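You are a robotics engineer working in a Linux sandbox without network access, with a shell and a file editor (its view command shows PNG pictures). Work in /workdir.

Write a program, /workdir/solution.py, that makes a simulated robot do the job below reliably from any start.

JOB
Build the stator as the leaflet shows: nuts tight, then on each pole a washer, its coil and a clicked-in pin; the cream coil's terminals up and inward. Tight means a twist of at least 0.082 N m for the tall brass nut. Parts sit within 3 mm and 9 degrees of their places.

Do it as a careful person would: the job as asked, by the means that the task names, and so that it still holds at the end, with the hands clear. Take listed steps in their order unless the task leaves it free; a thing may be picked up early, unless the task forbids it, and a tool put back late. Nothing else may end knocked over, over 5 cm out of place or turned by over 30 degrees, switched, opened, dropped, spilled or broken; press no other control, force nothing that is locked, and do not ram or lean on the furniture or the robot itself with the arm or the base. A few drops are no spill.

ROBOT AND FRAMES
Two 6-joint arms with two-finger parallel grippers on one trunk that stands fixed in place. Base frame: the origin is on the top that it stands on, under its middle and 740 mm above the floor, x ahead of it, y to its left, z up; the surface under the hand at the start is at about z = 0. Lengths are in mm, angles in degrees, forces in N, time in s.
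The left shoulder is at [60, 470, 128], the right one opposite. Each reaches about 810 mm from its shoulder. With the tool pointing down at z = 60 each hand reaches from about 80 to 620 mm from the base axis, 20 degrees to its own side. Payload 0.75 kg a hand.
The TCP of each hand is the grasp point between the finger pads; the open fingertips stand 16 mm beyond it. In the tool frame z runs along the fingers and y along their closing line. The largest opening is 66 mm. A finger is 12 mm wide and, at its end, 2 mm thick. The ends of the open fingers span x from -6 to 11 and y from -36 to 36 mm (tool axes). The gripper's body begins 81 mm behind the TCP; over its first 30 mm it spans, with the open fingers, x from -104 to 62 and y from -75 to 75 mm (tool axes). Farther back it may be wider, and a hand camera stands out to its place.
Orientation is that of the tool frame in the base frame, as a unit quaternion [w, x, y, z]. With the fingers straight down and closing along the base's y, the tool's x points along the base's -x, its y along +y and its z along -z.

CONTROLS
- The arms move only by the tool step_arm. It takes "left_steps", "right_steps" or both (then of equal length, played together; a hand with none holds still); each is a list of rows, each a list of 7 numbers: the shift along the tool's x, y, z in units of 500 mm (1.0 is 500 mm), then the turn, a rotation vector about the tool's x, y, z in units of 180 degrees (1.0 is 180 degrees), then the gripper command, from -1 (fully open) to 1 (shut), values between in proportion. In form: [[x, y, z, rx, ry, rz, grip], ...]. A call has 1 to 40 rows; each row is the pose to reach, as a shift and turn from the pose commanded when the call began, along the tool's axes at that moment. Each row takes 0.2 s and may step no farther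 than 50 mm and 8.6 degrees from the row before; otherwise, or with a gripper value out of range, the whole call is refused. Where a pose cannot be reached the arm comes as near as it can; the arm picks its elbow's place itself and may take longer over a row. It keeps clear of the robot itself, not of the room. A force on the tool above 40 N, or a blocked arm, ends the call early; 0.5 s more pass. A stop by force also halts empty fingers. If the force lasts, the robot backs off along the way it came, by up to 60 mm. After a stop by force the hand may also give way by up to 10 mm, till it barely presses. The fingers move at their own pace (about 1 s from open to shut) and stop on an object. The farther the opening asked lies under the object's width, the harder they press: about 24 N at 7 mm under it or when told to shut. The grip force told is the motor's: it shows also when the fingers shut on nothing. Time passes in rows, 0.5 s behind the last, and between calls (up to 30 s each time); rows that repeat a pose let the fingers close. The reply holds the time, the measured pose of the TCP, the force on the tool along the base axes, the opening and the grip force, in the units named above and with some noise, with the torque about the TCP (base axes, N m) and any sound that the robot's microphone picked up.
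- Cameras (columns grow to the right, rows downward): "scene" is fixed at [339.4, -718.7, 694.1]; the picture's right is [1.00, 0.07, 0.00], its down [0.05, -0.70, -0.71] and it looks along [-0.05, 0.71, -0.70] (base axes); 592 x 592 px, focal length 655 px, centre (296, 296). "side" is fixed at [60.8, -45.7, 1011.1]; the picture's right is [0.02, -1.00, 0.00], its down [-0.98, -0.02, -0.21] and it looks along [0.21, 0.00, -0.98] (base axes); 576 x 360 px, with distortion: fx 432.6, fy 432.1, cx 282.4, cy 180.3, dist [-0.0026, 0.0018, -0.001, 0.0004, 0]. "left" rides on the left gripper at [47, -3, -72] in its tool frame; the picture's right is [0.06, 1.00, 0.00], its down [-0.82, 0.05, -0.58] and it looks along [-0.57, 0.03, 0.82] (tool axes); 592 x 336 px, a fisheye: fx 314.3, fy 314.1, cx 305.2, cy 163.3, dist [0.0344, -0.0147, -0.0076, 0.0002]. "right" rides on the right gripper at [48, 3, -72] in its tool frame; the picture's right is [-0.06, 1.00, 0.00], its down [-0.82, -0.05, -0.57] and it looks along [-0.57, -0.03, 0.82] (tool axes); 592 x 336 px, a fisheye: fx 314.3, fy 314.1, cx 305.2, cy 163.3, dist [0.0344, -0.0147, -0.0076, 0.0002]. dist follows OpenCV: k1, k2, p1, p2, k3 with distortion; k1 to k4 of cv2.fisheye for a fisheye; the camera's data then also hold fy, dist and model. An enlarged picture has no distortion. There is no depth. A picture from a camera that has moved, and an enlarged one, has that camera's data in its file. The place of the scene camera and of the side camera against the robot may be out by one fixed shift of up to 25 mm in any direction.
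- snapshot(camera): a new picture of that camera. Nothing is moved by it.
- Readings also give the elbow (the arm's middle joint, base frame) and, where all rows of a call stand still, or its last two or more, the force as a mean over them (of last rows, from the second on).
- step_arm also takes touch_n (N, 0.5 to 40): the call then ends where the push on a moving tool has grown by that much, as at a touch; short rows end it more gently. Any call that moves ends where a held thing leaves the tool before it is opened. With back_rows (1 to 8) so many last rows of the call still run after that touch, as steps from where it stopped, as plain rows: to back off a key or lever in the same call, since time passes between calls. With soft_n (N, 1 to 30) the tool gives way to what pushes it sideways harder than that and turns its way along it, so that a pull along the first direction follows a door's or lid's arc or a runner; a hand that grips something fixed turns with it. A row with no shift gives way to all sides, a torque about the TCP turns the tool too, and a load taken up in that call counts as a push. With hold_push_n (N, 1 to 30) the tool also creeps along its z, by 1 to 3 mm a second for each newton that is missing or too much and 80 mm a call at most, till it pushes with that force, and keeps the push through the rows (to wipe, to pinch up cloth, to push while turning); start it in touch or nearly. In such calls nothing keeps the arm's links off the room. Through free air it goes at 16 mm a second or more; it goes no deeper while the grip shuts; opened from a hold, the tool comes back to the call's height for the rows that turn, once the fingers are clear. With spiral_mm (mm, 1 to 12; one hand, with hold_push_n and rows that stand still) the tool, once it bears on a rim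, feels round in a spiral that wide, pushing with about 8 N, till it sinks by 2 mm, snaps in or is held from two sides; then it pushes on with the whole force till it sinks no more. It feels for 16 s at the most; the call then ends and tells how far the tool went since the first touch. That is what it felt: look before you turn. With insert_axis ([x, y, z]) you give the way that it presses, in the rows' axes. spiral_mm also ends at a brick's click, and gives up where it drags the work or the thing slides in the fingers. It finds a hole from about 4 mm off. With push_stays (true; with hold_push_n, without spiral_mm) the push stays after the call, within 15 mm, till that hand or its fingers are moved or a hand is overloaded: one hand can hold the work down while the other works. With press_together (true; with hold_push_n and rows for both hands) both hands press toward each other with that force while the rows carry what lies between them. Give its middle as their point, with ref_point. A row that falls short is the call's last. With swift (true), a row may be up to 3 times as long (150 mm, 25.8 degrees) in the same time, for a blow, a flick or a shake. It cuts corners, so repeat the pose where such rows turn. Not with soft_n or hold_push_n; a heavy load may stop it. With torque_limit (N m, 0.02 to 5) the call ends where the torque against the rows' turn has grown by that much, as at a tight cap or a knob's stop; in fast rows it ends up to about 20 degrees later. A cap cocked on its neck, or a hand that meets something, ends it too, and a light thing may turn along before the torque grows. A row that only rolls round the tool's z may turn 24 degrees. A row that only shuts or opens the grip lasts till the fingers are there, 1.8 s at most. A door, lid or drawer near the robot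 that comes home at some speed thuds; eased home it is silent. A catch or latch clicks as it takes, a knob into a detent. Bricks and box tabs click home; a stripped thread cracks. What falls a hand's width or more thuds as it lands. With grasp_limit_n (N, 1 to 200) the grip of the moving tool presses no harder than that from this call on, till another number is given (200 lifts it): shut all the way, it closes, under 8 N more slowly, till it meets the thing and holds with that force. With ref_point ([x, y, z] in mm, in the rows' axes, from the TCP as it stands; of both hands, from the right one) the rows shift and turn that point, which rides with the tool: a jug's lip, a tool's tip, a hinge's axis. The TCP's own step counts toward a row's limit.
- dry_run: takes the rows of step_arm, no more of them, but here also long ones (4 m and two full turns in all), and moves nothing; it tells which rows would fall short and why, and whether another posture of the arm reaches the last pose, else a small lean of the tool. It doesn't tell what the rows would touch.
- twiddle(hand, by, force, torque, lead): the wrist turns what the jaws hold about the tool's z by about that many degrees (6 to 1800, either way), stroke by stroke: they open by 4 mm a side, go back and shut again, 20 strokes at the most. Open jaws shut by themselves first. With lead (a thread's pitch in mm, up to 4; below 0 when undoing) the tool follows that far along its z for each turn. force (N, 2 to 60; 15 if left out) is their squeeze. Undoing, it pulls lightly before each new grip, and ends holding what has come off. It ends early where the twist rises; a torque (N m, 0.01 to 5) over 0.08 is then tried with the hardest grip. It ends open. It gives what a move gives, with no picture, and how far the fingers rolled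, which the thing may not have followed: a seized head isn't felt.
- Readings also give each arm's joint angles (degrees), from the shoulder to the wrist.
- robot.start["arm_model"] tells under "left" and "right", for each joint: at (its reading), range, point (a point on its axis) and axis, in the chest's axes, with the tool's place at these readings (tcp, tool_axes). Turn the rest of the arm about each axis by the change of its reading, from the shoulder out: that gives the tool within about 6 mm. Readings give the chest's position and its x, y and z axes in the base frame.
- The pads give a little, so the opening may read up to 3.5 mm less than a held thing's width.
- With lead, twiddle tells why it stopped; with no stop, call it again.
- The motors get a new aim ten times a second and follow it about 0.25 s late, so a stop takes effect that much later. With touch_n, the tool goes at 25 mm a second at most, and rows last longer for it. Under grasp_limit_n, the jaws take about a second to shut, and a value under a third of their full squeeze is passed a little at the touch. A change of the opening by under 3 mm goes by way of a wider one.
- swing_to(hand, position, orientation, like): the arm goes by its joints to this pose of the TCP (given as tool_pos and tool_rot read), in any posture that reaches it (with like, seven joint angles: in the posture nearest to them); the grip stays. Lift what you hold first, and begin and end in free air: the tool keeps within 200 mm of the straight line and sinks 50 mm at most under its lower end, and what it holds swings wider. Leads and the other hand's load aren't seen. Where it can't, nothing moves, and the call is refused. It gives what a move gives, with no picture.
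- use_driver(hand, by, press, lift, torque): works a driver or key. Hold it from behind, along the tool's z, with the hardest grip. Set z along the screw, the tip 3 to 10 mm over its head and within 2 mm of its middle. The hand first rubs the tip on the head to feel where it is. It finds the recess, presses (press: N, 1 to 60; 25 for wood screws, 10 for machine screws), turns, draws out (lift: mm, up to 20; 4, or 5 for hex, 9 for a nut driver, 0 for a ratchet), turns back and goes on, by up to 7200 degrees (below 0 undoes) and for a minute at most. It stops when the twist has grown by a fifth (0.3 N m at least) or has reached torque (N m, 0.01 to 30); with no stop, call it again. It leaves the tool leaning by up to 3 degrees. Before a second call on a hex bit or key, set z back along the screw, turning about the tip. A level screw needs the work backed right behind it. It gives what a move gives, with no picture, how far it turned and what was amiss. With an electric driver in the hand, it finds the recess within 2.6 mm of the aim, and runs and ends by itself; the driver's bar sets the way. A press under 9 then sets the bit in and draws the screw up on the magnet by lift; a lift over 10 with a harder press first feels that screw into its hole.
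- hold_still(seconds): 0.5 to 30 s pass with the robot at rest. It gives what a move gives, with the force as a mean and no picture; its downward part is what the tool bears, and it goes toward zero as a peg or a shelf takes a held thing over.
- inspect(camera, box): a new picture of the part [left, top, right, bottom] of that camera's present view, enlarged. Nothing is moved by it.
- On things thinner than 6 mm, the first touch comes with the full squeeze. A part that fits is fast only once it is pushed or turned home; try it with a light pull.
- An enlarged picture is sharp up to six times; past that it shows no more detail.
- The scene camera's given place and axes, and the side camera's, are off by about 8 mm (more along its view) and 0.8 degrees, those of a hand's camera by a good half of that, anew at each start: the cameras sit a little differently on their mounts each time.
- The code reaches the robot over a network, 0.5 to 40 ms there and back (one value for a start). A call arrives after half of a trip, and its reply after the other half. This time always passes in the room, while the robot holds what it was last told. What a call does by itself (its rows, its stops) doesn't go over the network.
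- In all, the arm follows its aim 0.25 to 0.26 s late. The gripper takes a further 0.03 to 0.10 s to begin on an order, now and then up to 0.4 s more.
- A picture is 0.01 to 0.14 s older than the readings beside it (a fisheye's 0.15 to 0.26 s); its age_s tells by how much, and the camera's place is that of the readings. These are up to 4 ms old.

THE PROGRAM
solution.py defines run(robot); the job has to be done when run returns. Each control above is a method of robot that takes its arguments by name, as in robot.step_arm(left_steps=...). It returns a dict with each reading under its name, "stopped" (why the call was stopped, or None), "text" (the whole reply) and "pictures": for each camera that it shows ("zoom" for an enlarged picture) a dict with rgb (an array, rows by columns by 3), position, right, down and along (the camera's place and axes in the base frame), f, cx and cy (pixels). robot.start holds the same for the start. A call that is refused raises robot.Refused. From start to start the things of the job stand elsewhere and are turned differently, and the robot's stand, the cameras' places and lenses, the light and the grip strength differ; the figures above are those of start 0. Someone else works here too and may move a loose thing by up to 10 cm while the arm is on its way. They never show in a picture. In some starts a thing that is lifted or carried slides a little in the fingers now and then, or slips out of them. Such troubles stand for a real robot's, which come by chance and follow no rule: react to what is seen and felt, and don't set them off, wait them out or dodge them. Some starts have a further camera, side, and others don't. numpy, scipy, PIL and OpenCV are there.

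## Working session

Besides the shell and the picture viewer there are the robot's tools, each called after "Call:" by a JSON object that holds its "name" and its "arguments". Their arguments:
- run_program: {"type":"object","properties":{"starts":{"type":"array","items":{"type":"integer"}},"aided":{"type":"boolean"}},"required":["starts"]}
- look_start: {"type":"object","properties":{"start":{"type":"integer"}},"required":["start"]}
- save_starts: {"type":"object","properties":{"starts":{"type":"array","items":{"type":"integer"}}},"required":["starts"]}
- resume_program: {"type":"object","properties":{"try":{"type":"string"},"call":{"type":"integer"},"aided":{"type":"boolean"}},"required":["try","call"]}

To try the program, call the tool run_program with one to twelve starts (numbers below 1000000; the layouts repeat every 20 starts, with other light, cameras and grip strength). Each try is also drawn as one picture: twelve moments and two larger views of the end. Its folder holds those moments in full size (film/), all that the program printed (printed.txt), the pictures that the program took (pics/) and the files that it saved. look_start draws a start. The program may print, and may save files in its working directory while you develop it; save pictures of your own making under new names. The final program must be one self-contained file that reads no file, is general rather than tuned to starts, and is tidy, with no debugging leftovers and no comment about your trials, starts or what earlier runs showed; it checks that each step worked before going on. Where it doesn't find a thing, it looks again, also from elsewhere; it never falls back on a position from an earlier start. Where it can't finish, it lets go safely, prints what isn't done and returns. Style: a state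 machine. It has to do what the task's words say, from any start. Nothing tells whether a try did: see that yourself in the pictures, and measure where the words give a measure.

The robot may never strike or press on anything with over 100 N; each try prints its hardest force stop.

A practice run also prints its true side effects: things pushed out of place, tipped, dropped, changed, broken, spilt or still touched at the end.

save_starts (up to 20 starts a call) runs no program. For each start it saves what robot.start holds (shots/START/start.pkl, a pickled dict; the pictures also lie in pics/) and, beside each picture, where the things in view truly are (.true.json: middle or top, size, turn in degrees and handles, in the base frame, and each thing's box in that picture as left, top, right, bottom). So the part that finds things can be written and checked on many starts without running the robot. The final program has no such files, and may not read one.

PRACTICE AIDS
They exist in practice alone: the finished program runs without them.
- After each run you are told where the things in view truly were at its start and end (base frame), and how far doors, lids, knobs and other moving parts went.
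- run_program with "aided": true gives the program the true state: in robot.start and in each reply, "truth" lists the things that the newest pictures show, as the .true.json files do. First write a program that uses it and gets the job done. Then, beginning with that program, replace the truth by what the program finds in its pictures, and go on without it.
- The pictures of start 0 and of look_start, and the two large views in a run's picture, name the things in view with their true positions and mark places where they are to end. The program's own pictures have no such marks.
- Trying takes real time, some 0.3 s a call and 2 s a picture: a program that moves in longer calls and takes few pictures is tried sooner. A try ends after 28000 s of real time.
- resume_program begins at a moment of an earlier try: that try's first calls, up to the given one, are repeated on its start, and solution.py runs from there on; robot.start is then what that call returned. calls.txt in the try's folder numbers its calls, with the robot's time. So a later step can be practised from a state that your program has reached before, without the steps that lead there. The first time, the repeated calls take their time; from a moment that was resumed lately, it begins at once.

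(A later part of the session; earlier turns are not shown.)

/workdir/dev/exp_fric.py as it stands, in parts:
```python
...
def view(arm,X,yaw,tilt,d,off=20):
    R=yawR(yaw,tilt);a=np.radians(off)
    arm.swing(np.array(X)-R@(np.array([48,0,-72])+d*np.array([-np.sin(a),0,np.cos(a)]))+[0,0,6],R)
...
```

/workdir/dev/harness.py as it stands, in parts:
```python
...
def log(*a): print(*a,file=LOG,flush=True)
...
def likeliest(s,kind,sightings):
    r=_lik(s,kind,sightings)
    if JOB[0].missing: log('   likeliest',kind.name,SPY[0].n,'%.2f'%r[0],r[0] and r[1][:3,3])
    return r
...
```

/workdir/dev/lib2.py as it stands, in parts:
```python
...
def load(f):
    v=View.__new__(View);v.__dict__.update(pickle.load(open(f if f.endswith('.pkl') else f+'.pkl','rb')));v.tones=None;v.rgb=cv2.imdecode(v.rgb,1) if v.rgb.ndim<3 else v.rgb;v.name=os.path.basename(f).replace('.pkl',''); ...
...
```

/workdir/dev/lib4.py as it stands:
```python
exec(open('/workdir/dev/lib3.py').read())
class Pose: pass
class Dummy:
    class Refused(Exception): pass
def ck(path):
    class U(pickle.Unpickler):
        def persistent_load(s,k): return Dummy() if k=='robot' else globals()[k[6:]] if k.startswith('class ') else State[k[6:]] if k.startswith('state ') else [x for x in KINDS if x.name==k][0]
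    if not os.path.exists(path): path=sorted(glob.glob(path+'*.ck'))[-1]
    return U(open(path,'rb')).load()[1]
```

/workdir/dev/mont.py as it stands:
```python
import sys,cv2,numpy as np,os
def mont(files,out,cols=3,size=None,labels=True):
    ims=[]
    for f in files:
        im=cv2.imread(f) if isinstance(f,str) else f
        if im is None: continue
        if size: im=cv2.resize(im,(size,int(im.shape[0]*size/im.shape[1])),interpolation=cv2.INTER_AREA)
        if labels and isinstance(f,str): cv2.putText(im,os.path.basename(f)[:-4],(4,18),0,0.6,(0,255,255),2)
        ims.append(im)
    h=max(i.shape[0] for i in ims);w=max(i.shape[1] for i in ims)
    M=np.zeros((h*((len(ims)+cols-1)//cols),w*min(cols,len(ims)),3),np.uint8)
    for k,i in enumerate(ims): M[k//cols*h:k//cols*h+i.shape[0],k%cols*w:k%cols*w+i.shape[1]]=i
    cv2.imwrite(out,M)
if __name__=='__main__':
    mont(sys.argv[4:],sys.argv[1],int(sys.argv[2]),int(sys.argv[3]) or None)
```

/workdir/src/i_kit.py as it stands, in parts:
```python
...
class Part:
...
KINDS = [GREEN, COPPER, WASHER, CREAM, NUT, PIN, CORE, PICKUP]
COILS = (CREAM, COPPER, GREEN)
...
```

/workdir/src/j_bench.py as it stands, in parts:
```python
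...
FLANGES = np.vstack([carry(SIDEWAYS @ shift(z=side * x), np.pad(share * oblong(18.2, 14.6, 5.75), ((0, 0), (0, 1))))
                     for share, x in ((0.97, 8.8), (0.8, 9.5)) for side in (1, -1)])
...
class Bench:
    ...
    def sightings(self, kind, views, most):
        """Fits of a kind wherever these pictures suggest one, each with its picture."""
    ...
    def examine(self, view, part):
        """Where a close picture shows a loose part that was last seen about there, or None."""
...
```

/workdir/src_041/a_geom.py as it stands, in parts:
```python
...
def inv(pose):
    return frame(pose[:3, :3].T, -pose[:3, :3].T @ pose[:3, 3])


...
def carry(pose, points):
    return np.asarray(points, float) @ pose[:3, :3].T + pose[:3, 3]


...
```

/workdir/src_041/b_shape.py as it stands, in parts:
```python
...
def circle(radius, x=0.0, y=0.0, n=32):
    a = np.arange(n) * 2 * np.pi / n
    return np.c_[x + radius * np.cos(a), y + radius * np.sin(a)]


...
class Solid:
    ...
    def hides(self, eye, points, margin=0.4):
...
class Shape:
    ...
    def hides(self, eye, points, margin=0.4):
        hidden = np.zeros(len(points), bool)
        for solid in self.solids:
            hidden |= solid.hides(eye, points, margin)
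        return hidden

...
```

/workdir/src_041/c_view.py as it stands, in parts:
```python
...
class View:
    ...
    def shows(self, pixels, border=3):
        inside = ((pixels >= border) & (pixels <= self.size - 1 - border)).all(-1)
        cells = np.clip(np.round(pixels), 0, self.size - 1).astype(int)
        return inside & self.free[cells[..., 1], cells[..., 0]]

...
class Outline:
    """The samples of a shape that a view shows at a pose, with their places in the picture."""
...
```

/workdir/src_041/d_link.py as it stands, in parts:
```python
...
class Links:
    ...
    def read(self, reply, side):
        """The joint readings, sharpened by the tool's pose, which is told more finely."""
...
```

```bash
cd /workdir && cat > dev/w18.py <<'EOF'
exec(open('/workdir/dev/lib4.py').read())
import re
np.set_printoptions(precision=2,suppress=True,linewidth=200)
def dark(view,kind,pose):
    points = FLANGES[~kind.shape.hides(carry(inv(pose), view.pose[:3, 3]), FLANGES, 0.7)]
    pixels, light = view.pixels(carry(pose, points)), view.rgb.max(2)
    c, r = np.round(pixels[view.shows(pixels)]).astype(int).T
    return light[r,c]/np.median(light), view.rgb[r,c].astype(float)
LAST=[None]
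_m=Bench.mistaken
def mis(s,view,kind,fit,skip=None):
    LAST[0]=fit;return _m(s,view,kind,fit,skip)
Bench.mistaken=mis
_t=Bench.tumbled
def tum(s,view,fit,part):
    LAST[0]=_t(s,view,fit,part);return LAST[0]
Bench.tumbled=tum
cases=[]
for d in sorted(glob.glob('/workdir/runs/043_start*')):
    cur=None;wide=None
    for l in open(d+'/log.txt'):
        m=re.match(r'#(\d+) t\d+ cpu\d+ (\w+)',l)
        if m: cur=(int(m[1]),m[2].lower());wide=None
        m=re.match(r'\s+likeliest (\w+ ?\w*) (\d+) ([\d.]+)',l)
        if m: wide=int(m[2])
        m=re.match(r'\s+examine v(\d+) q([\d.]+)',l)
        if m and float(m[2])>0.5 and float(m[2])<0.82: cases.append((d,cur,wide,int(m[1])))
out=[]
for d,cur,wide,no in cases[int(sys.argv[1])::2]:
    j=ck(f'{d}/c{cur[0]:04d}_{cur[1]}.ck');B=j.bench;worth=-1
    kind=j.missing[0] if cur[1]=='search' else j.task.part.kind
    if kind not in COILS: continue
    if cur[1]=='search':
        worth,pose=B.likeliest(kind,B.sightings(kind,[load(f'{d}/v{wide:04d}.pkl')],26))
        if not worth: continue
        p=Part(kind,pose)
    else: p=j.task.part
    v=load(f'{d}/v{no:04d}.pkl');r=B.examine(v,p);f=LAST[0]
    out.append((d,no,kind.name,worth,f.quality,f.share,f.pose,r is not None))
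pickle.dump(out,open(f'/workdir/dev/w18_{sys.argv[1]}.pkl','wb'))
EOF
(python dev/w18.py 0 & python dev/w18.py 1; wait) 2>&1 | tail; cat src/h_sight.py; cat src/c_view.py
```

```text
# ---------------------------------------------------------------------------------------------
# Locating shapes, and learning from the fixture how the joints and cameras are off.
# ---------------------------------------------------------------------------------------------

def locate(view, shape, guesses, cov, reach=0.0, blockers=(), tries=3, boldness=1.0):
    """The best fit near any of these poses in the room; reach: how far sideways it may lie, in mm;
    boldness: the share of cov that is searched for other fits than the nearest."""
    back = inv(view.pose)
    blockers = [(other, back @ place) for other, place in blockers]
    starts = [(back @ guess, 0) for guess in guesses]
    if reach:
        starts = sorted((slide(view, shape, pose, reach, blockers) for pose, _ in starts), key=lambda s: -s[1])[:tries]
    best = Fit(starts[0][0])
    for pose, _ in starts:
        fit = refine(view, shape, search(view, shape, pose, boldness * cov, blockers), cov, blockers, prior=pose)
        best = fit if fit.quality > best.quality else best
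    best.pose = view.pose @ best.pose
    return best


class Calibration:
    """For each arm six joint offsets and its camera's move on the mount; then the fixture's x, y and yaw."""

    def __init__(self, arms):
        self.arms, self.sightings, self.prior = arms, [], np.zeros(27)
        self.width = np.r_[np.tile([1.2, 0.6, 0.6, 3.5, 2.5, 3.5, 5, 5, 5, 0.5, 0.5, 0.5], 2), 80, 80, 6]
        self.values, self.cov = self.prior.copy(), np.diag(self.width ** 2)

    def guess(self, x, y):
        self.prior[24:26] = self.values[24:26] = x, y

    def fixture(self, values=None):
        x, y, yaw = (self.values if values is None else values)[24:]
        return shift(x, y) @ turn(z=yaw)

    def expected(self, values, arm, q):
        """The fixture as the camera should see it at these readings."""
        own = values[12 * self.arms.index(arm):][:12]
        return inv(arm.links.tool(q + own[:6]) @ arm.told_mount @ nudge(own[6:])) @ self.fixture(values)

    def slope(self, arm, q):
        pose, slope = self.expected(self.values, arm, q), np.zeros((6, 27))
        for k in [*range(12 * self.arms.index(arm), 12 * self.arms.index(arm) + 12), 24, 25, 26]:
            slope[:, k] = gap(pose, self.expected(self.values + 1e-3 * np.eye(27)[k], arm, q)) / 1e-3
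        return slope

    def doubt(self, arm, q):
        slope = self.slope(arm, q)
        return slope @ self.cov @ slope.T + spread(0.3, 0.2)

    def add(self, arm, view, fit):
        noise = np.linalg.inv(fit.info + 1e-4 * np.eye(6)) + spread(0.25, 0.18)
        self.sightings.append((arm, view.q, inv(view.pose) @ fit.pose, np.linalg.inv(noise)))
        for k in range(4):
            normal, pull = np.diag(self.width ** -2.0), (self.prior - self.values) / self.width ** 2
            for seer, q, pose, weight in self.sightings:
                miss, slope = gap(self.expected(self.values, seer, q), pose), self.slope(seer, q)
                weight = weight / (1 + miss @ weight @ miss / 30 * (k > 1))
                normal, pull = normal + slope.T @ weight @ slope, pull + slope.T @ weight @ miss
            self.cov = np.linalg.inv(normal)
            self.values = self.values + self.cov @ pull
        for seer, own in zip(self.arms, self.values[:24].reshape(2, 12)):
            seer.offset, seer.mount = own[:6], seer.told_mount @ nudge(own[6:])

    def sight(self, arm, view):
        """Looks for the fixture in a picture and learns from it; tells whether it was found."""
        fixture, doubt = self.fixture(), self.doubt(arm, view.q)
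        loose = np.sqrt(np.diag(doubt))
        reach = 3 * loose[:3].max()
        if reach > 7.5:
            places = (-80, 0, 80) if reach > 55 else [0]
            yaws = np.arange(-2, 3) * 0.7 * loose[5] if loose[5] > 2 else [0]
            guesses = [shift(x, y) @ fixture @ turn(z=yaw) for x, y, yaw in lattice(places, places, yaws)]
            cov = spread(3, (loose[3], loose[4], 2)) + spread((0, 0, min(reach / 3, 10)), 0, inv(fixture) @ view.pose)
            fit = locate(view, FIXTURE, guesses, cov, min(reach, 50), tries=5)
        else:
            fit = locate(view, FIXTURE, [fixture], 3 * doubt + spread(0.5, 0.3))
        found = fit.quality > 0.6 and fit.count > 250
        if found:
            self.add(arm, view, fit)
        return found


# ---------------------------------------------------------------------------------------------
# Pictures, and fitting a shape's edges to one.
# ---------------------------------------------------------------------------------------------

BINS = 16


class View:
    """One picture with its lens. Points and poses are given in the camera's own frame."""

    def __init__(self, picture):
        self.rgb = np.ascontiguousarray(picture["rgb"])
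        self.size = np.array(self.rgb.shape[1::-1])
        self.f = np.array([picture["f"], picture.get("fy", picture["f"])])
        self.centre = np.array([picture["cx"], picture["cy"]]) - 0.5
        self.fisheye = np.array(picture["dist"], float) if picture.get("model") == "fisheye" else None
        axes = np.array([picture["right"], picture["down"], picture["along"]]).T
        self.pose = frame(Rotation.from_matrix(axes).as_matrix(), picture["position"])
        self.free = np.ones(self.rgb.shape[:2], bool)
        self.slopes, self.maps, self.tones = {}, {}, None

    def around(self, pixel, half):
        """The part of the picture within so many pixels of one."""
        part = copy.copy(self)
        (left, top), (right, bottom) = (np.clip(np.round(pixel + side * half), 0, self.size).astype(int) for side in (-1, 1))
        part.rgb, part.free = self.rgb[top:bottom, left:right], self.free[top:bottom, left:right]
        part.size, part.centre = np.array(part.rgb.shape[1::-1]), self.centre - (left, top)
        part.slopes, part.maps, part.tones = {}, {}, None
        return part

    def pixels(self, points):
        """Where points of the room lie in the picture."""
        return self.project(carry(inv(self.pose), points))

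    def project(self, points):
        points = np.asarray(points, float)
        flat = points[..., :2] / np.maximum(points[..., 2:], 1e-3)
        if self.fisheye is not None:
            radius = np.maximum(norm(flat), 1e-9)
            angle = np.arctan(radius)
            flat = flat * (angle * np.polyval(np.r_[self.fisheye[::-1], 1], angle ** 2) / radius)[..., None]
        return self.centre + self.f * flat

    def rays(self, pixels):
        flat = (np.asarray(pixels, float) - self.centre) / self.f
        if self.fisheye is not None:
            angle = radius = np.maximum(norm(flat), 1e-9)
            for _ in range(5):
                angle = radius / np.polyval(np.r_[self.fisheye[::-1], 1], angle ** 2)
            flat = flat * (np.tan(np.minimum(angle, 1.5)) / radius)[..., None]
        return unit(np.concatenate([flat, np.ones(flat.shape[:-1] + (1,))], -1))

    def shows(self, pixels, border=3):
        inside = ((pixels >= border) & (pixels <= self.size - 1 - border)).all(-1)
        cells = np.clip(np.round(pixels), 0, self.size - 1).astype(int)
        return inside & self.free[cells[..., 1], cells[..., 0]]

    def slope(self, level):
        """Slopes of brightness and of two hues, in a picture halved `level` times."""
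        if level not in self.slopes:
            r, g, b = np.sqrt(self.rgb.astype(np.float32) + 8).transpose(2, 0, 1)
            image = cv2.merge([(r + g + b) / 3, r - g, (r + g) / 2 - b])
            for _ in range(level):
                image = cv2.pyrDown(image)
            image = cv2.GaussianBlur(image, (0, 0), 0.6 if level else 1.0)
            self.slopes[level] = [cv2.Sobel(image, cv2.CV_32F, 1 - k, k, scale=0.125) for k in (0, 1)]
        return self.slopes[level]

    def edge_maps(self, level):
        """For each direction: how much each pixel looks like an edge that gets lighter that way,
        and after those, how much like an edge across that direction of any kind."""
        if level not in self.maps:
            gx, gy = self.slope(level)
            xx, xy, yy = (gx * gx).sum(2), (gx * gy).sum(2), (gy * gy).sum(2)
            power = xx + yy
            around = cv2.GaussianBlur(power, (0, 0), 2.5)
            strength = power / (power + around + 0.08 ** 2)
            angle = 0.5 * np.arctan2(2 * xy, xx - yy)
            maps = np.full((BINS + BINS // 2, *np.add(angle.shape, 2)), 0.1, np.float32)
            inner = maps[:, 1:-1, 1:-1]
            for k in range(BINS // 2):
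                way = np.float32(2 * np.pi * k / BINS)
                plain = strength * np.cos(angle - way) ** 12
                lighter = gx[..., 0] * np.cos(way) + gy[..., 0] * np.sin(way) > 0
                for row, weight in ((k, 1.3 * lighter), (k + BINS // 2, 1.3 * ~lighter), (k + BINS, 1)):
                    inner[row] = cv2.GaussianBlur(np.float32(plain * weight), (0, 0), 0.8)
            inner[:, ~self.free[::2 ** level, ::2 ** level]] = 0.1
            self.maps[level] = maps
        return self.maps[level]


class Outline:
    """The samples of a shape that a view shows at a pose, with their places in the picture."""

    def __init__(self, view, shape, pose, blockers=(), most=700):
        rows = shape.seen_from(inv(pose)[:3, 3])
        points = carry(pose, rows[:, :3])
        keep = (points[:, 2] > 20) & view.shows(view.project(points))
        self.share = keep.sum() / max(len(keep), 1)
        rows, points = rows[keep], points[keep]
        for other, place in blockers:
            keep = ~other.hides(inv(place)[:3, 3], carry(inv(place), points))
            rows, points = rows[keep], points[keep]
        length = norm(np.cross(rows[:, 3:6] @ pose[:3, :3].T, unit(points)))
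        rows = rows[length > 0.25]
        if len(rows) > most:
            rows = rows[np.linspace(0, len(rows) - 1, most).astype(int)]
        self.view, self.rows, self.tone = view, rows, rows[:, 13]
        self.move(pose)

    def move(self, pose):
        """Pixels, normals (towards the lighter side, if known) and their change with a small move."""
        view, rows, rot = self.view, self.rows, pose[:3, :3]
        points = carry(pose, rows[:, :3])
        self.pixels = view.project(points)
        lens = np.stack([view.project(points + 0.01 * e) - self.pixels for e in np.eye(3)], -1) @ rot / 0.01
        along = unit(np.einsum("nij,nj->ni", lens, rows[:, 3:6]))
        self.normals = np.c_[-along[:, 1], along[:, 0]] * np.where(self.tone < 0, -1, 1)[:, None]
        self.change = np.concatenate([lens, np.cross(rows[:, None, :3], lens) * RAD], -1)

    def score(self, level, offsets):
        """Mean edge evidence for each set of pixel offsets (sets x samples x 2)."""
        maps = self.view.edge_maps(level)
        bins = np.round(np.arctan2(self.normals[:, 1], self.normals[:, 0]) * BINS / (2 * np.pi)).astype(int)
        bins = np.where(self.tone != 0, bins % BINS, BINS + bins % (BINS // 2))
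        cells = ((self.pixels.astype(np.float32) + offsets) * np.float32(0.5 ** level) + np.float32(1.5))
        cells = cells.astype(np.int32)
        _, rows, columns = maps.shape
        index = (bins * rows + np.clip(cells[..., 1], 0, rows - 1)) * columns + np.clip(cells[..., 0], 0, columns - 1)
        return maps.ravel()[index].mean(-1)

    def nearest_edges(self, reach):
        """Distance along each normal to the likeliest edge nearby, and how clear that edge is."""
        steps = np.arange(-reach - 1, reach + 1.1, 0.5)
        along = np.c_[self.normals[:, 1], -self.normals[:, 0]]
        gx, gy = self.view.slope(0)
        sx = sy = 0
        for side in (-1.5, 0, 1.5):
            at = ((self.pixels + side * along)[:, None] + steps[:, None] * self.normals[:, None]).astype(np.float32)
            sx = sx + cv2.remap(gx, at, None, cv2.INTER_LINEAR) / 3
            sy = sy + cv2.remap(gy, at, None, cv2.INTER_LINEAR) / 3
        nx, ny = self.normals.T[:, :, None, None]
        across, skew = sx * nx + sy * ny, norm(sx * ny - sy * nx)
        height = norm(across)
        middle = height[:, 1:-1]
        clear = np.maximum(middle - 1.5 * skew[:, 1:-1], 0)
        clear *= (middle >= height[:, :-2]) & (middle > height[:, 2:])
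        clear *= (self.tone == 0)[:, None] | (across[:, 1:-1, 0] > 0)
        clear = clear ** 2 / (clear ** 2 + 0.07 ** 2 + (0.3 * height.max(1, keepdims=True)) ** 2)
        best = (clear / (1 + (2 * steps[1:-1] / reach) ** 2)).argmax(1)
        rows = np.arange(len(best))
        a, b, c = (height[rows, best + k] for k in range(3))
        peak = np.clip(0.25 * (a - c) / np.minimum(a - 2 * b + c, -1e-9), -0.25, 0.25)
        return steps[best + 1] + peak, clear[rows, best]


class Fit:
    """A shape's pose; how many of its edge samples, and what share of them, lie in the picture;
    and quality: the share of those at which an edge was found."""

    def __init__(self, pose, quality=0.0, count=0, share=0.0, info=None):
        self.pose, self.quality, self.count, self.share = pose, quality, count, share
        self.info = np.zeros((6, 6)) if info is None else info


def search(view, shape, pose, cov, blockers=(), tries=500):
    """Random search, from coarse to fine, for the pose within cov that lies best on edges."""
    rng = np.random.default_rng(0)
    root = np.linalg.cholesky(cov + 1e-8 * np.eye(6))
    mean, width = np.zeros(6), np.eye(6)
    line = Outline(view, shape, pose, blockers, most=220)
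    if len(line.rows) < 12:
        return pose
    extent = norm(np.ptp(line.pixels, axis=0))
    for _ in range(14):
        line.move(pose @ nudge(root @ mean))
        steps = rng.standard_normal((tries, 6)) @ width.T
        steps[0] = 0
        offsets = (steps @ (line.change @ root).reshape(-1, 6).T).astype(np.float32).reshape(tries, -1, 2)
        wander = np.sqrt((offsets[:40] ** 2).mean())
        level = int(np.clip(np.log2(min(wander / 2, extent / 35)), 0, 3))
        score = line.score(level, offsets) - 0.002 * ((mean + steps) ** 2).sum(1)
        best = steps[np.argsort(-score)[:tries // 25]]
        weight = np.linspace(2, 0, len(best)) ** 2
        centre = weight @ best / weight.sum()
        mean = mean + centre
        width = np.linalg.cholesky(0.75 * np.cov((best - centre).T) + 0.2 * width @ width.T + 1e-9 * np.eye(6))
        if wander < 1.0:
            break
    return pose @ nudge(root @ mean)


def refine(view, shape, pose, cov, blockers=(), prior=None):
    """Robust least squares on the distances to nearby edges, held towards the prior pose by cov."""
    prior = pose if prior is None else prior
    stiff = np.linalg.inv(cov + 1e-8 * np.eye(6))
    for k, reach in enumerate((5, 4, 3, 2, 2, 2)):
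        if k in (0, 3):
            line = Outline(view, shape, pose, blockers)
        if len(line.rows) < 12:
            return Fit(pose)
        line.move(pose)
        miss, clear = line.nearest_edges(reach)
        slope = np.einsum("ni,nij->nj", line.normals, line.change)
        step = np.zeros(6)
        for _ in range(3):
            weight = clear / (1 + ((miss - slope @ step) / (0.4 * reach)) ** 2) ** 2
            info = slope.T * weight @ slope * 0.5
            step = np.linalg.solve(info + stiff, 0.5 * slope.T @ (weight * miss) + stiff @ gap(pose, prior))
        pose = pose @ nudge(step)
    found = np.minimum(2.5 * clear, 1) * (np.abs(miss - slope @ step) < 1.2)
    return Fit(pose, float(found.mean()), len(found), line.share, info)


def slide(view, shape, pose, reach, blockers=()):
    """The best level shift of a pose within reach (mm), by trying all; also its score."""
    line = Outline(view, shape, pose, blockers, most=200)
    if len(line.rows) < 12:
        return pose, 0.0
    ways = view.pose[:2, :3]
    scale = view.f[0] / norm(carry(pose, line.rows[:, :3].mean(0)))
    level = int(np.clip(np.log2(min(reach * scale / 8, norm(np.ptp(line.pixels, axis=0)) / 35)), 0, 3))
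    steps = np.linspace(-reach, reach, 2 * min(int(reach * scale / 2 ** level) + 1, 22) + 1)
    moves = np.stack(np.meshgrid(steps, steps), -1).reshape(-1, 2) @ ways
    change = line.change[..., :3].reshape(-1, 3).astype(np.float32)
    score = line.score(level, ((moves @ pose[:3, :3]).astype(np.float32) @ change.T).reshape(len(moves), -1, 2))
    return shift(*moves[score.argmax()]) @ pose, float(score.max()) * min(1.0, 0.3 + line.share)
```

```bash
cd /workdir && cat > dev/w19.py <<'EOF'
exec(open('/workdir/dev/lib4.py').read())
out=sum([pickle.load(open(f'/workdir/dev/w18_{k}.pkl','rb')) for k in (0,1)],[])
def dark(view,kind,pose):
    points = FLANGES[~kind.shape.hides(carry(inv(pose), view.pose[:3, 3]), FLANGES, 0.7)]
    pixels, light = view.pixels(carry(pose, points)), view.rgb.max(2)
    c, r = np.round(pixels[view.shows(pixels)]).astype(int).T
    hsv=cv2.cvtColor((view.rgb[r,c][None]).astype(np.float32)/255,cv2.COLOR_RGB2HSV)[0]
    return light[r,c]/np.median(light),hsv
tiles=[]
for d,no,name,worth,q,share,pose,ok in sorted(out,key=lambda o:(o[2],o[4])):
    if name.startswith('cream') or q<=0.5: continue
    kind=[k for k in KINDS if k.name==name][0];v=load(f'{d}/v{no:04d}.pkl');L,hsv=dark(v,kind,pose)
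    print(d[-2:],no,name[:3],'w%.2f q%.2f sh%.2f'%(worth,q,share),int(ok),'z%.0f'%pose[2,3],'dark%.2f sat%.2f'%((L<0.92).mean(),np.median(hsv[:,1])))
    im=v.rgb[:,:,::-1].copy();o=Outline(v,kind.shape,inv(v.pose)@pose,[],most=200)
    for p in o.pixels: cv2.circle(im,tuple(p.astype(int)),1,(0,255,0),-1)
    im=cv2.resize(im,(200,200));cv2.putText(im,'%s %d q%.2f'%(d[-2:],no,q),(2,14),0,0.5,(0,0,255),1);tiles.append(im)
n=len(tiles);tiles+=[tiles[0]*0]*(-n%9)
cv2.imwrite('/workdir/dev/m.jpg',np.vstack([np.hstack(tiles[i:i+9]) for i in range(0,len(tiles),9)]))
EOF
python dev/w19.py
```

```text
31 575 cop w0.38 q0.51 sh1.00 1 z28 dark0.62 sat0.09
36 317 cop w0.25 q0.52 sh1.00 1 z28 dark0.05 sat0.51
25 439 cop w-1.00 q0.53 sh1.00 1 z28 dark0.89 sat0.43
25 393 cop w0.38 q0.54 sh1.00 1 z28 dark0.75 sat0.43
36 282 cop w0.24 q0.54 sh0.82 1 z32 dark0.67 sat0.03
25 400 cop w-1.00 q0.54 sh1.00 1 z29 dark0.60 sat0.36
36 355 cop w0.32 q0.55 sh0.85 1 z28 dark0.41 sat0.50
25 460 cop w0.35 q0.56 sh1.00 1 z28 dark0.50 sat0.40
36 328 cop w0.12 q0.57 sh1.00 1 z28 dark0.53 sat0.51
25 444 cop w0.43 q0.59 sh1.00 1 z23 dark0.25 sat0.37
25 415 cop w0.32 q0.60 sh1.00 1 z27 dark0.86 sat0.51
25 452 cop w0.37 q0.60 sh1.00 1 z28 dark0.79 sat0.43
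25 447 cop w-1.00 q0.61 sh1.00 1 z28 dark1.00 sat0.37
25 454 cop w-1.00 q0.61 sh1.00 1 z28 dark0.93 sat0.10
25 398 cop w-1.00 q0.62 sh1.00 1 z29 dark0.57 sat0.35
25 395 cop w-1.00 q0.62 sh1.00 1 z36 dark0.32 sat0.49
25 425 cop w0.25 q0.66 sh0.83 1 z28 dark0.67 sat0.49
25 462 cop w-1.00 q0.67 sh1.00 1 z19 dark0.82 sat0.50
25 436 cop w0.16 q0.68 sh1.00 1 z34 dark0.31 sat0.49
25 502 cop w0.66 q0.70 sh1.00 1 z16 dark1.00 sat0.13
21 265 cop w0.61 q0.77 sh1.00 1 z9 dark1.00 sat0.09
31 615 cop w-1.00 q0.78 sh1.00 1 z9 dark0.96 sat0.10
24 282 cop w0.71 q0.78 sh1.00 1 z18 dark1.00 sat0.05
36 232 cop w0.74 q0.79 sh0.96 1 z9 dark1.00 sat0.09
36 435 cop w-1.00 q0.80 sh1.00 1 z63 dark0.61 sat0.08
26 380 gre w0.62 q0.62 sh1.00 1 z8 dark0.88 sat0.11
21 394 gre w0.46 q0.64 sh1.00 1 z9 dark1.00 sat0.09
21 484 gre w-1.00 q0.65 sh1.00 1 z9 dark1.00 sat0.10
26 445 gre w0.60 q0.65 sh0.95 1 z7 dark0.97 sat0.13
25 628 gre w0.19 q0.65 sh1.00 1 z7 dark0.72 sat0.28
36 698 gre w0.83 q0.66 sh1.00 1 z9 dark1.00 sat0.11
26 314 gre w0.46 q0.67 sh1.00 1 z9 dark0.56 sat0.12
23 316 gre w0.62 q0.68 sh0.72 1 z11 dark1.00 sat0.09
23 319 gre w-1.00 q0.68 sh1.00 1 z9 dark1.00 sat0.10
21 436 gre w0.83 q0.71 sh1.00 1 z8 dark1.00 sat0.08
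24 384 gre w0.73 q0.71 sh1.00 1 z14 dark0.90 sat0.04
26 528 gre w0.61 q0.71 sh1.00 1 z14 dark0.98 sat0.10
25 631 gre w-1.00 q0.71 sh1.00 1 z11 dark0.29 sat0.28
36 549 gre w0.85 q0.72 sh0.94 1 z9 dark1.00 sat0.16
24 416 gre w0.68 q0.72 sh1.00 1 z15 dark0.96 sat0.04
26 482 gre w-1.00 q0.72 sh1.00 1 z8 dark1.00 sat0.06
21 440 gre w-1.00 q0.73 sh1.00 1 z9 dark1.00 sat0.05
25 607 gre w0.77 q0.73 sh1.00 1 z8 dark1.00 sat0.17
29 351 gre w-1.00 q0.73 sh1.00 1 z7 dark1.00 sat0.03
26 530 gre w-1.00 q0.74 sh1.00 1 z14 dark0.96 sat0.10
21 501 gre w-1.00 q0.75 sh1.00 1 z8 dark1.00 sat0.10
29 372 gre w0.80 q0.75 sh0.71 1 z9 dark1.00 sat0.04
29 322 gre w0.76 q0.78 sh1.00 1 z9 dark1.00 sat0.03
26 448 gre w-1.00 q0.79 sh1.00 1 z7 dark0.14 sat0.08
24 363 gre w0.74 q0.79 sh1.00 1 z14 dark0.94 sat0.04
36 664 gre w-1.00 q0.80 sh1.00 1 z9 dark0.97 sat0.16
36 683 gre w-1.00 q0.80 sh1.00 1 z9 dark1.00 sat0.15
24 366 gre w-1.00 q0.81 sh1.00 1 z14 dark0.97 sat0.05
26 479 gre w0.52 q0.81 sh1.00 1 z8 dark1.00 sat0.13
26 401 gre w-1.00 q0.81 sh1.00 1 z10 dark0.91 sat0.08
36 701 gre w-1.00 q0.81 sh1.00 1 z8 dark1.00 sat0.10
26 414 gre w0.70 q0.81 sh0.81 1 z9 dark0.71 sat0.08
36 595 gre w0.87 q0.81 sh1.00 1 z14 dark1.00 sat0.14
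```

View /workdir/dev/m.jpg

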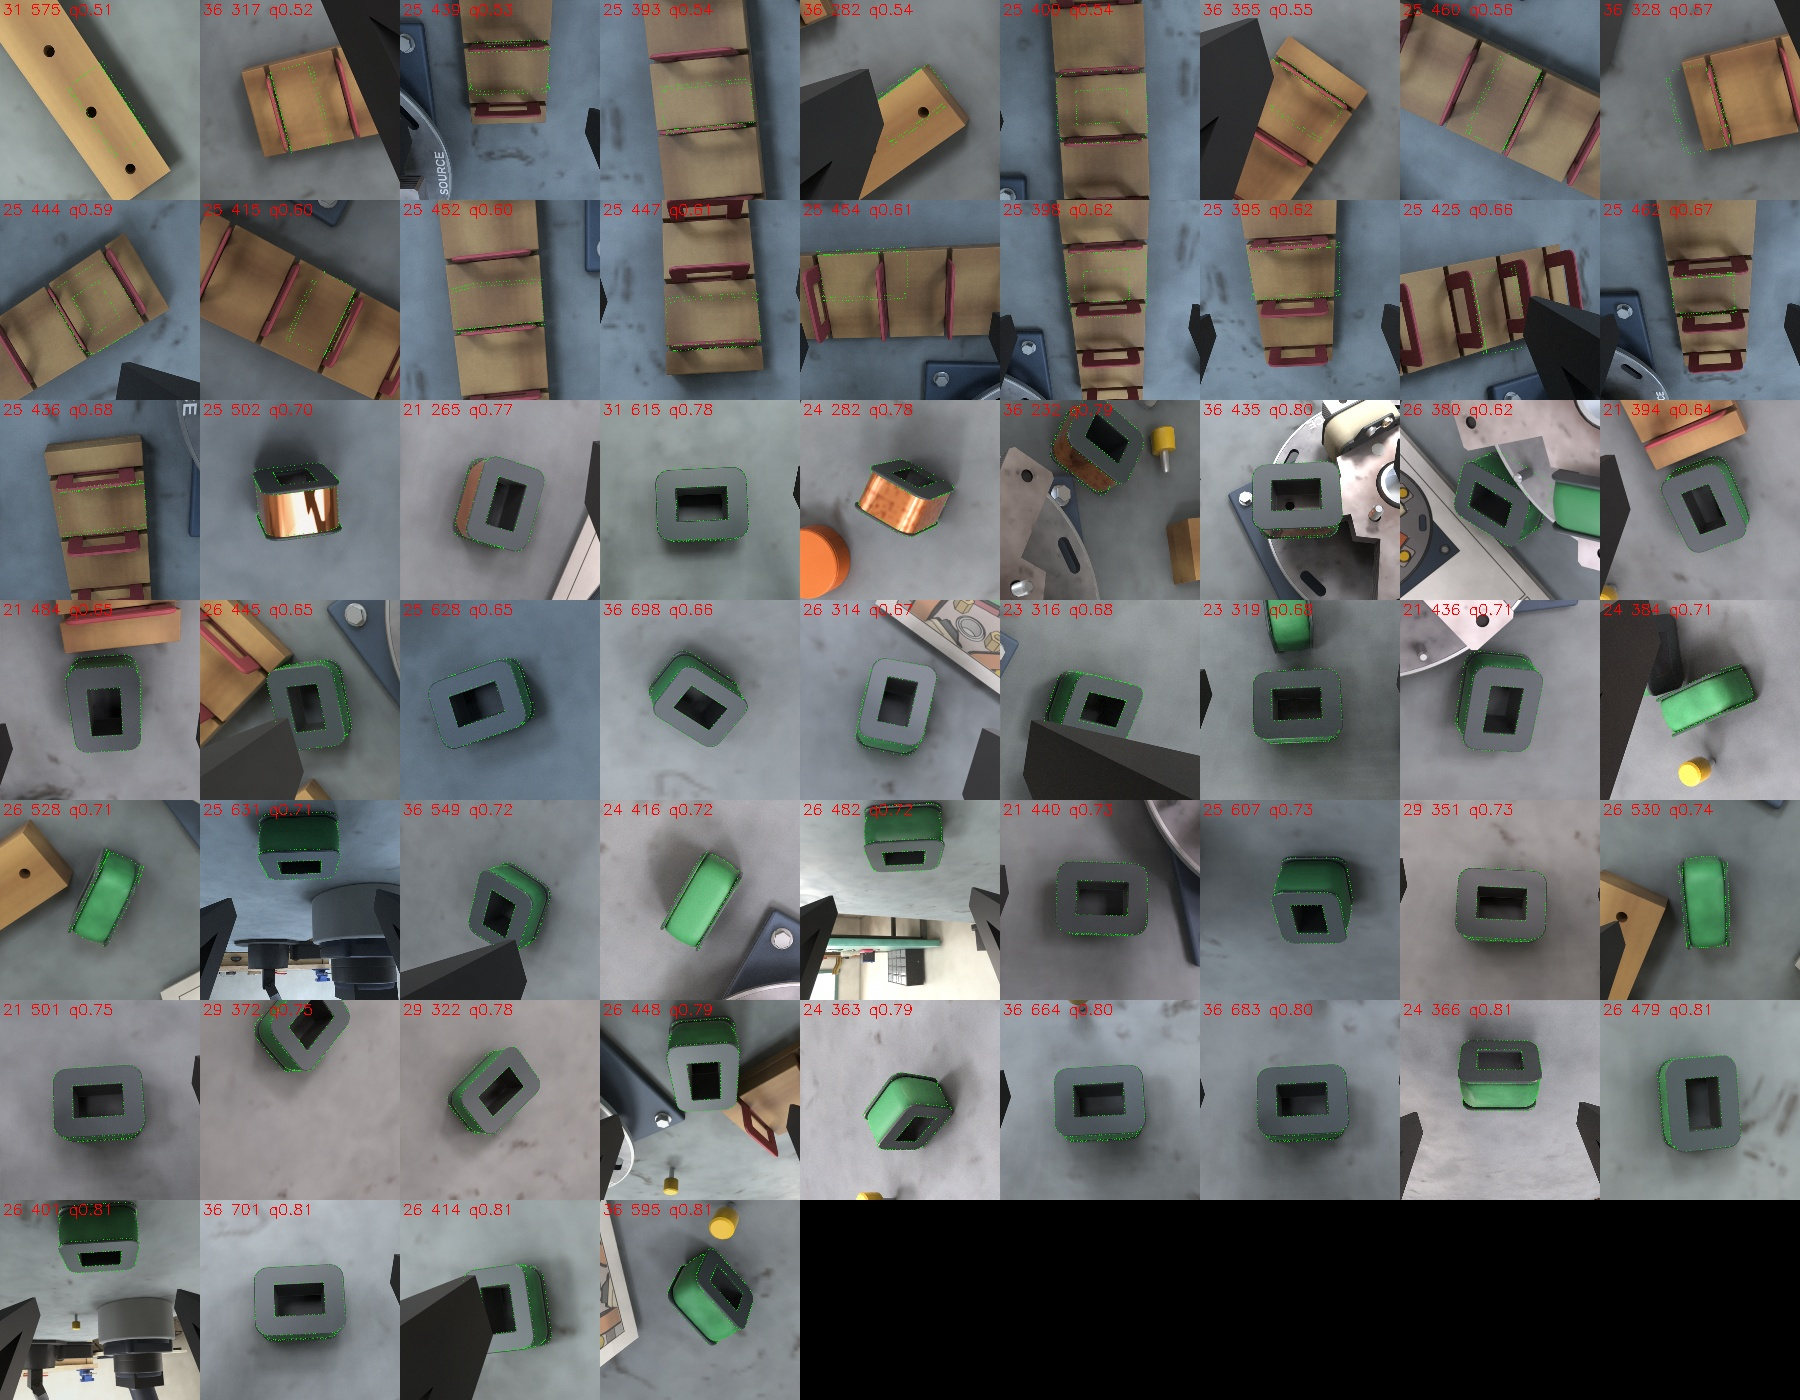

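```bash
cd /workdir && sed -n 225,252p runs/043_start25/log.txt | cut -c1-150; echo; grep -n "FORCED DROP copper" runs/043_start31/log.txt runs/043_start36/log.txt; awk '/^#49[0-9]|^#50[0-9]/{f=1} f{print; n++} n>26{exit}' runs/043_start31/log.txt | cut -c1-140; echo; awk '/^#25[0-9]|^#26[0-9]/{f=1} f{print; n++} n>24{exit}' runs/043_start36/log.txt | cut -c1-140
```

```text
#347 t750 cpu203 LIFT 
#348 t752 cpu203 BRING copper coil left (161,202) seat108 lean8 try1 miss0
   load v350 q0.86 n347/2 [ 0.23  0.01 -0.15  0.51  0.12  0.44] w 36.2
#350 t755 cpu204 ENTER 
   load v352 q0.84 n348/2 [ 0.06 -0.3  -0.08 -0.69 -0.04 -0.46] w 36.2
   base q0.81 n614/1 [-0.5  -0.1   0.08 -0.   -0.18 -0.3 ]
   settle True 3 [ 0.19 -0.29 -0.03 -0.17 -0.94  0.5 ]
   slide_on 30.4 -> 15.1 [15.12 -1.18 -0.89 -0.09  0.   -0.03] F [ 1.2 -2.6  0.1]
#358 t767 cpu204 PUSH 
   slide_on 15.1 -> -1.9 [-1.92 -0.57 -0.78 -0.03 -0.21 -0.04] F [-0.6  0.4  3.7]
#362 t773 cpu204 RELEASE 
#366 t778 cpu204 CHECK 
   base q0.85 n700/1 [-0.38 -0.57  0.41  0.03 -0.27 -0.41]
   onseat v367 q0.90 n372/1 True [ 0.38  0.57 -0.41 -0.03  0.27  0.41] done
#367 t778 cpu205 PLAN 
#367 t778 cpu209 FETCH copper coil right (461,-355) seat-108 lean47 try1 miss0 stage(170,-147)
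   examine v370 q0.59 n357/9 None None
#370 t792 cpu211 SEARCH 
   likeliest copper coil 372 0.34 [ 472.86 -354.69   15.06]
   examine v373 q0.55 n453/9 None None
   likeliest copper coil 375 0.00 0.0
   likeliest copper coil 377 0.30 [ 459.08 -355.33   14.62]
   examine v378 q0.55 n384/9 None None
   likeliest copper coil 380 0.00 0.0
   likeliest copper coil 382 0.40 [ 376.23 -200.7    27.98]
   examine v383 q0.54 n412/9 None None
   likeliest copper coil 385 0.00 0
   likeliest copper coil 387 0.22 [ 380.16 -145.68   31.59]

runs/043_start31/log.txt:288:   FORCED DROP copper coil [291.28 114.86 102.59]
runs/043_start31/log.txt:322:   FORCED DROP copper coil [ 272.46 -129.22  132.97]
runs/043_start36/log.txt:123:   FORCED DROP copper coil [389.52 -67.74 113.65]
runs/043_start36/log.txt:138:   FORCED DROP copper coil [ 286.16 -158.    137.8 ]
runs/043_start36/log.txt:174:   FORCED DROP copper coil [ 295.47 -161.61  126.74]
runs/043_start36/log.txt:288:   FORCED DROP copper coil [ 270.75 -155.94  128.98]
runs/043_start36/log.txt:305:   FORCED DROP copper coil [ 176.71 -263.14  107.1 ]
runs/043_start36/log.txt:320:   FORCED DROP copper coil [ 212.29 -168.78  111.  ]
#492 t938 cpu164 PUSH 
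   slide_on 16.7 -> -1.5 [-1.49 -0.4  -0.93  0.16 -0.17 -0.22] F [-1.1  2.9 -2. ]
#496 t944 cpu164 RELEASE 
#500 t949 cpu164 CHECK 
   base q0.85 n700/1 [-0.83  0.81  0.63 -0.29 -0.22  0.43]
   onseat v501 q0.87 n372/1 True [ 0.82 -0.82 -0.64  0.29  0.22 -0.43] done
#501 t949 cpu165 PLAN 
#501 t949 cpu165 FETCH copper coil right (219,94) seat-108 lean13 try1 miss0
   examine v505 q0.93 n420/1 [ 1.25 -2.62 -0.41  0.6   1.98  1.41] (218,96,14.5) up -0.00 0.00 1.00
#505 t961 cpu165 GRIP 
   settle True 3 [-0.74 -0.68  0.18  0.83 -0.17  0.41]
   settle True 0 [-0.94 -0.56 -0.39  0.84 -0.18  0.43]
#513 t973 cpu165 LIFT 
#514 t975 cpu166 BRING copper coil right (218,96) seat-108 lean15 try1 miss0
   FORCED DROP copper coil [ 272.46 -129.22  132.97]
   TROUBLE Stuck('')
#517 t981 cpu166 RECOVER copper coil right (218,96) seat-108 lean15 try0 miss0
#517 t981 cpu166 SEARCH 
   likeliest copper coil 520 0.00 0
   likeliest copper coil 522 0.00 0
   likeliest copper coil 525 0.00 0
   likeliest copper coil 528 0.34 [ 297.52 -209.28   28.6 ]
   examine v529 q0.52 n268/9 None None
   likeliest copper coil 531 0.00 0
   likeliest copper coil 533 0.00 0
   likeliest copper coil 538 0.00 0
   likeliest copper coil 541 0.00 0

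#254 t519 cpu95 PUSH 
   slide_on 17.9 -> -0.4 [-0.39  0.18  0.5   0.05 -0.06 -0.12] F [-1.   3.5 -3. ]
#258 t525 cpu95 RELEASE 
#262 t530 cpu95 CHECK 
   base q0.85 n700/1 [ 0.17  0.39 -0.33 -0.12 -0.11  0.53]
   onseat v263 q0.89 n346/1 True [-0.17 -0.39  0.33  0.12  0.11 -0.53] done
#263 t530 cpu96 PLAN 
#263 t530 cpu100 FETCH copper coil right (366,-196) seat-108 lean46 try1 miss0
   examine v267 q0.94 n297/1 [ 0.42 -0.44 -1.5   0.01  1.13  0.11] (366,-194,9.0) up 1.00 -0.00 0.01
#267 t548 cpu101 GRIP 
   settle True 1 [ 0.53 -0.1  -0.19 -0.13  0.02  0.14]
   settle True 0 [ 0.15  0.21 -0.07 -0.21 -0.08  0.08]
#272 t555 cpu101 LIFT 
#273 t557 cpu101 BRING copper coil right (366,-194) seat-108 lean45 try1 miss0
   FORCED DROP copper coil [ 295.47 -161.61  126.74]
   TROUBLE Stuck('')
#276 t566 cpu101 RECOVER copper coil right (366,-194) seat-108 lean45 try0 miss0
#276 t566 cpu101 SEARCH 
   likeliest copper coil 279 0.00 0
   likeliest copper coil 281 0.24 [ 301.74 -247.44   31.58]
   examine v282 q0.59 n384/9 [-0.84  0.06  0.72 -0.01  0.08 -0.21] (301,-248,31.6) up 0.00 1.00 0.00
#282 t572 cpu104 PLAN 
#282 t572 cpu109 FETCH copper coil right (301,-248) seat-108 lean45 try1 miss0 stage(250,40)
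   examine v284 q0.58 n347/9 None None
#284 t583 cpu112 SEARCH 
```

```bash
cd /workdir && grep -n "discover copper" runs/043_start25/log.txt; grep -n "likeliest copper\|examine" runs/043_start31/log.txt | awk -F'[: ]+' '$1>322' | cut -c1-130 | head -40 | tail -24; grep "likeliest copper\|examine" runs/043_start36/log.txt | sed -n '/279/,/ 38[0-9] /p' | cut -c1-130 | tail -12; python dev/mont.py dev/m.jpg 4 440 runs/043_start25/v0370.jpg runs/043_start25/v0372.jpg runs/043_start25/v0373.jpg runs/043_start25/v0464.jpg runs/043_start31/v0520.jpg runs/043_start31/v0522.jpg runs/043_start31/v0525.jpg runs/043_start31/v0528.jpg runs/043_start36/v0279.jpg runs/043_start36/v0281.jpg runs/043_start36/v0286.jpg runs/043_start36/v0288.jpg
```

```text
14:   discover copper coil [55] (162,202,15|1.0) (461,-355,10|-0.0) 
342:   examine v556 q0.49 n354/9 None None
343:   likeliest copper coil 558 0.19 [ 188.4  -254.76   27.63]
344:   examine v559 q0.49 n372/9 None None
345:   likeliest copper coil 561 0.00 0
346:   likeliest copper coil 563 0.00 0
347:   likeliest copper coil 565 0.18 [ 332.45 -249.09   28.04]
348:   examine v566 q0.56 n452/9 None None
349:   likeliest copper coil 568 0.20 [ 221.   -289.73   22.65]
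350:   examine v569 q0.51 n268/7 None None
351:   likeliest copper coil 571 0.24 [ 191.81 -256.14   28.02]
352:   examine v572 q0.44 n384/9 None None
353:   likeliest copper coil 574 0.38 [ 320.55 -299.6    28.08]
354:   examine v575 q0.51 n333/9 [-0.5  -1.54  0.08  0.    0.13  0.01] (320,-301,28.2) up -0.01 0.00 1.00
357:   examine v577 q0.57 n343/9 None None
359:   likeliest copper coil 579 0.21 [ 299.92 -303.8    27.92]
360:   examine v580 q0.55 n326/9 None None
361:   likeliest copper coil 582 0.28 [ 221.5  -323.56   22.99]
362:   examine v583 q0.40 n350/9 None None
363:   likeliest copper coil 585 0.00 0
364:   likeliest copper coil 587 0.00 0
365:   likeliest copper coil 589 0.23 [ 411.82 -441.57   15.02]
366:   examine v590 q0.53 n310/9 None None
367:   likeliest copper coil 592 0.00 0
368:   likeliest copper coil 594 0.00 0
   likeliest copper coil 363 0.00 0
   likeliest copper coil 365 0.20 [ 231.61 -274.37   28.07]
   examine v366 q0.59 n383/9 None None
   likeliest copper coil 368 0.16 [ 188.51 -362.48   31.44]
   examine v369 q0.61 n248/9 None None
   likeliest copper coil 371 0.00 0
   likeliest copper coil 373 0.31 [ 318.79 -345.17   28.  ]
   examine v374 q0.44 n496/9 None None
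   likeliest copper coil 376 0.40 [ 314.82 -274.41   21.41]
   examine v377 q0.44 n310/9 None None
   likeliest copper coil 379 0.00 0
   likeliest copper coil 381 0.16 [ 194.39 -401.37   27.95][ WARN:0@0.069] global loadsave.cpp:275 findDecoder imread_('runs/043_start36/v0288.jpg'): can't open/read file: check file path/integrity
```

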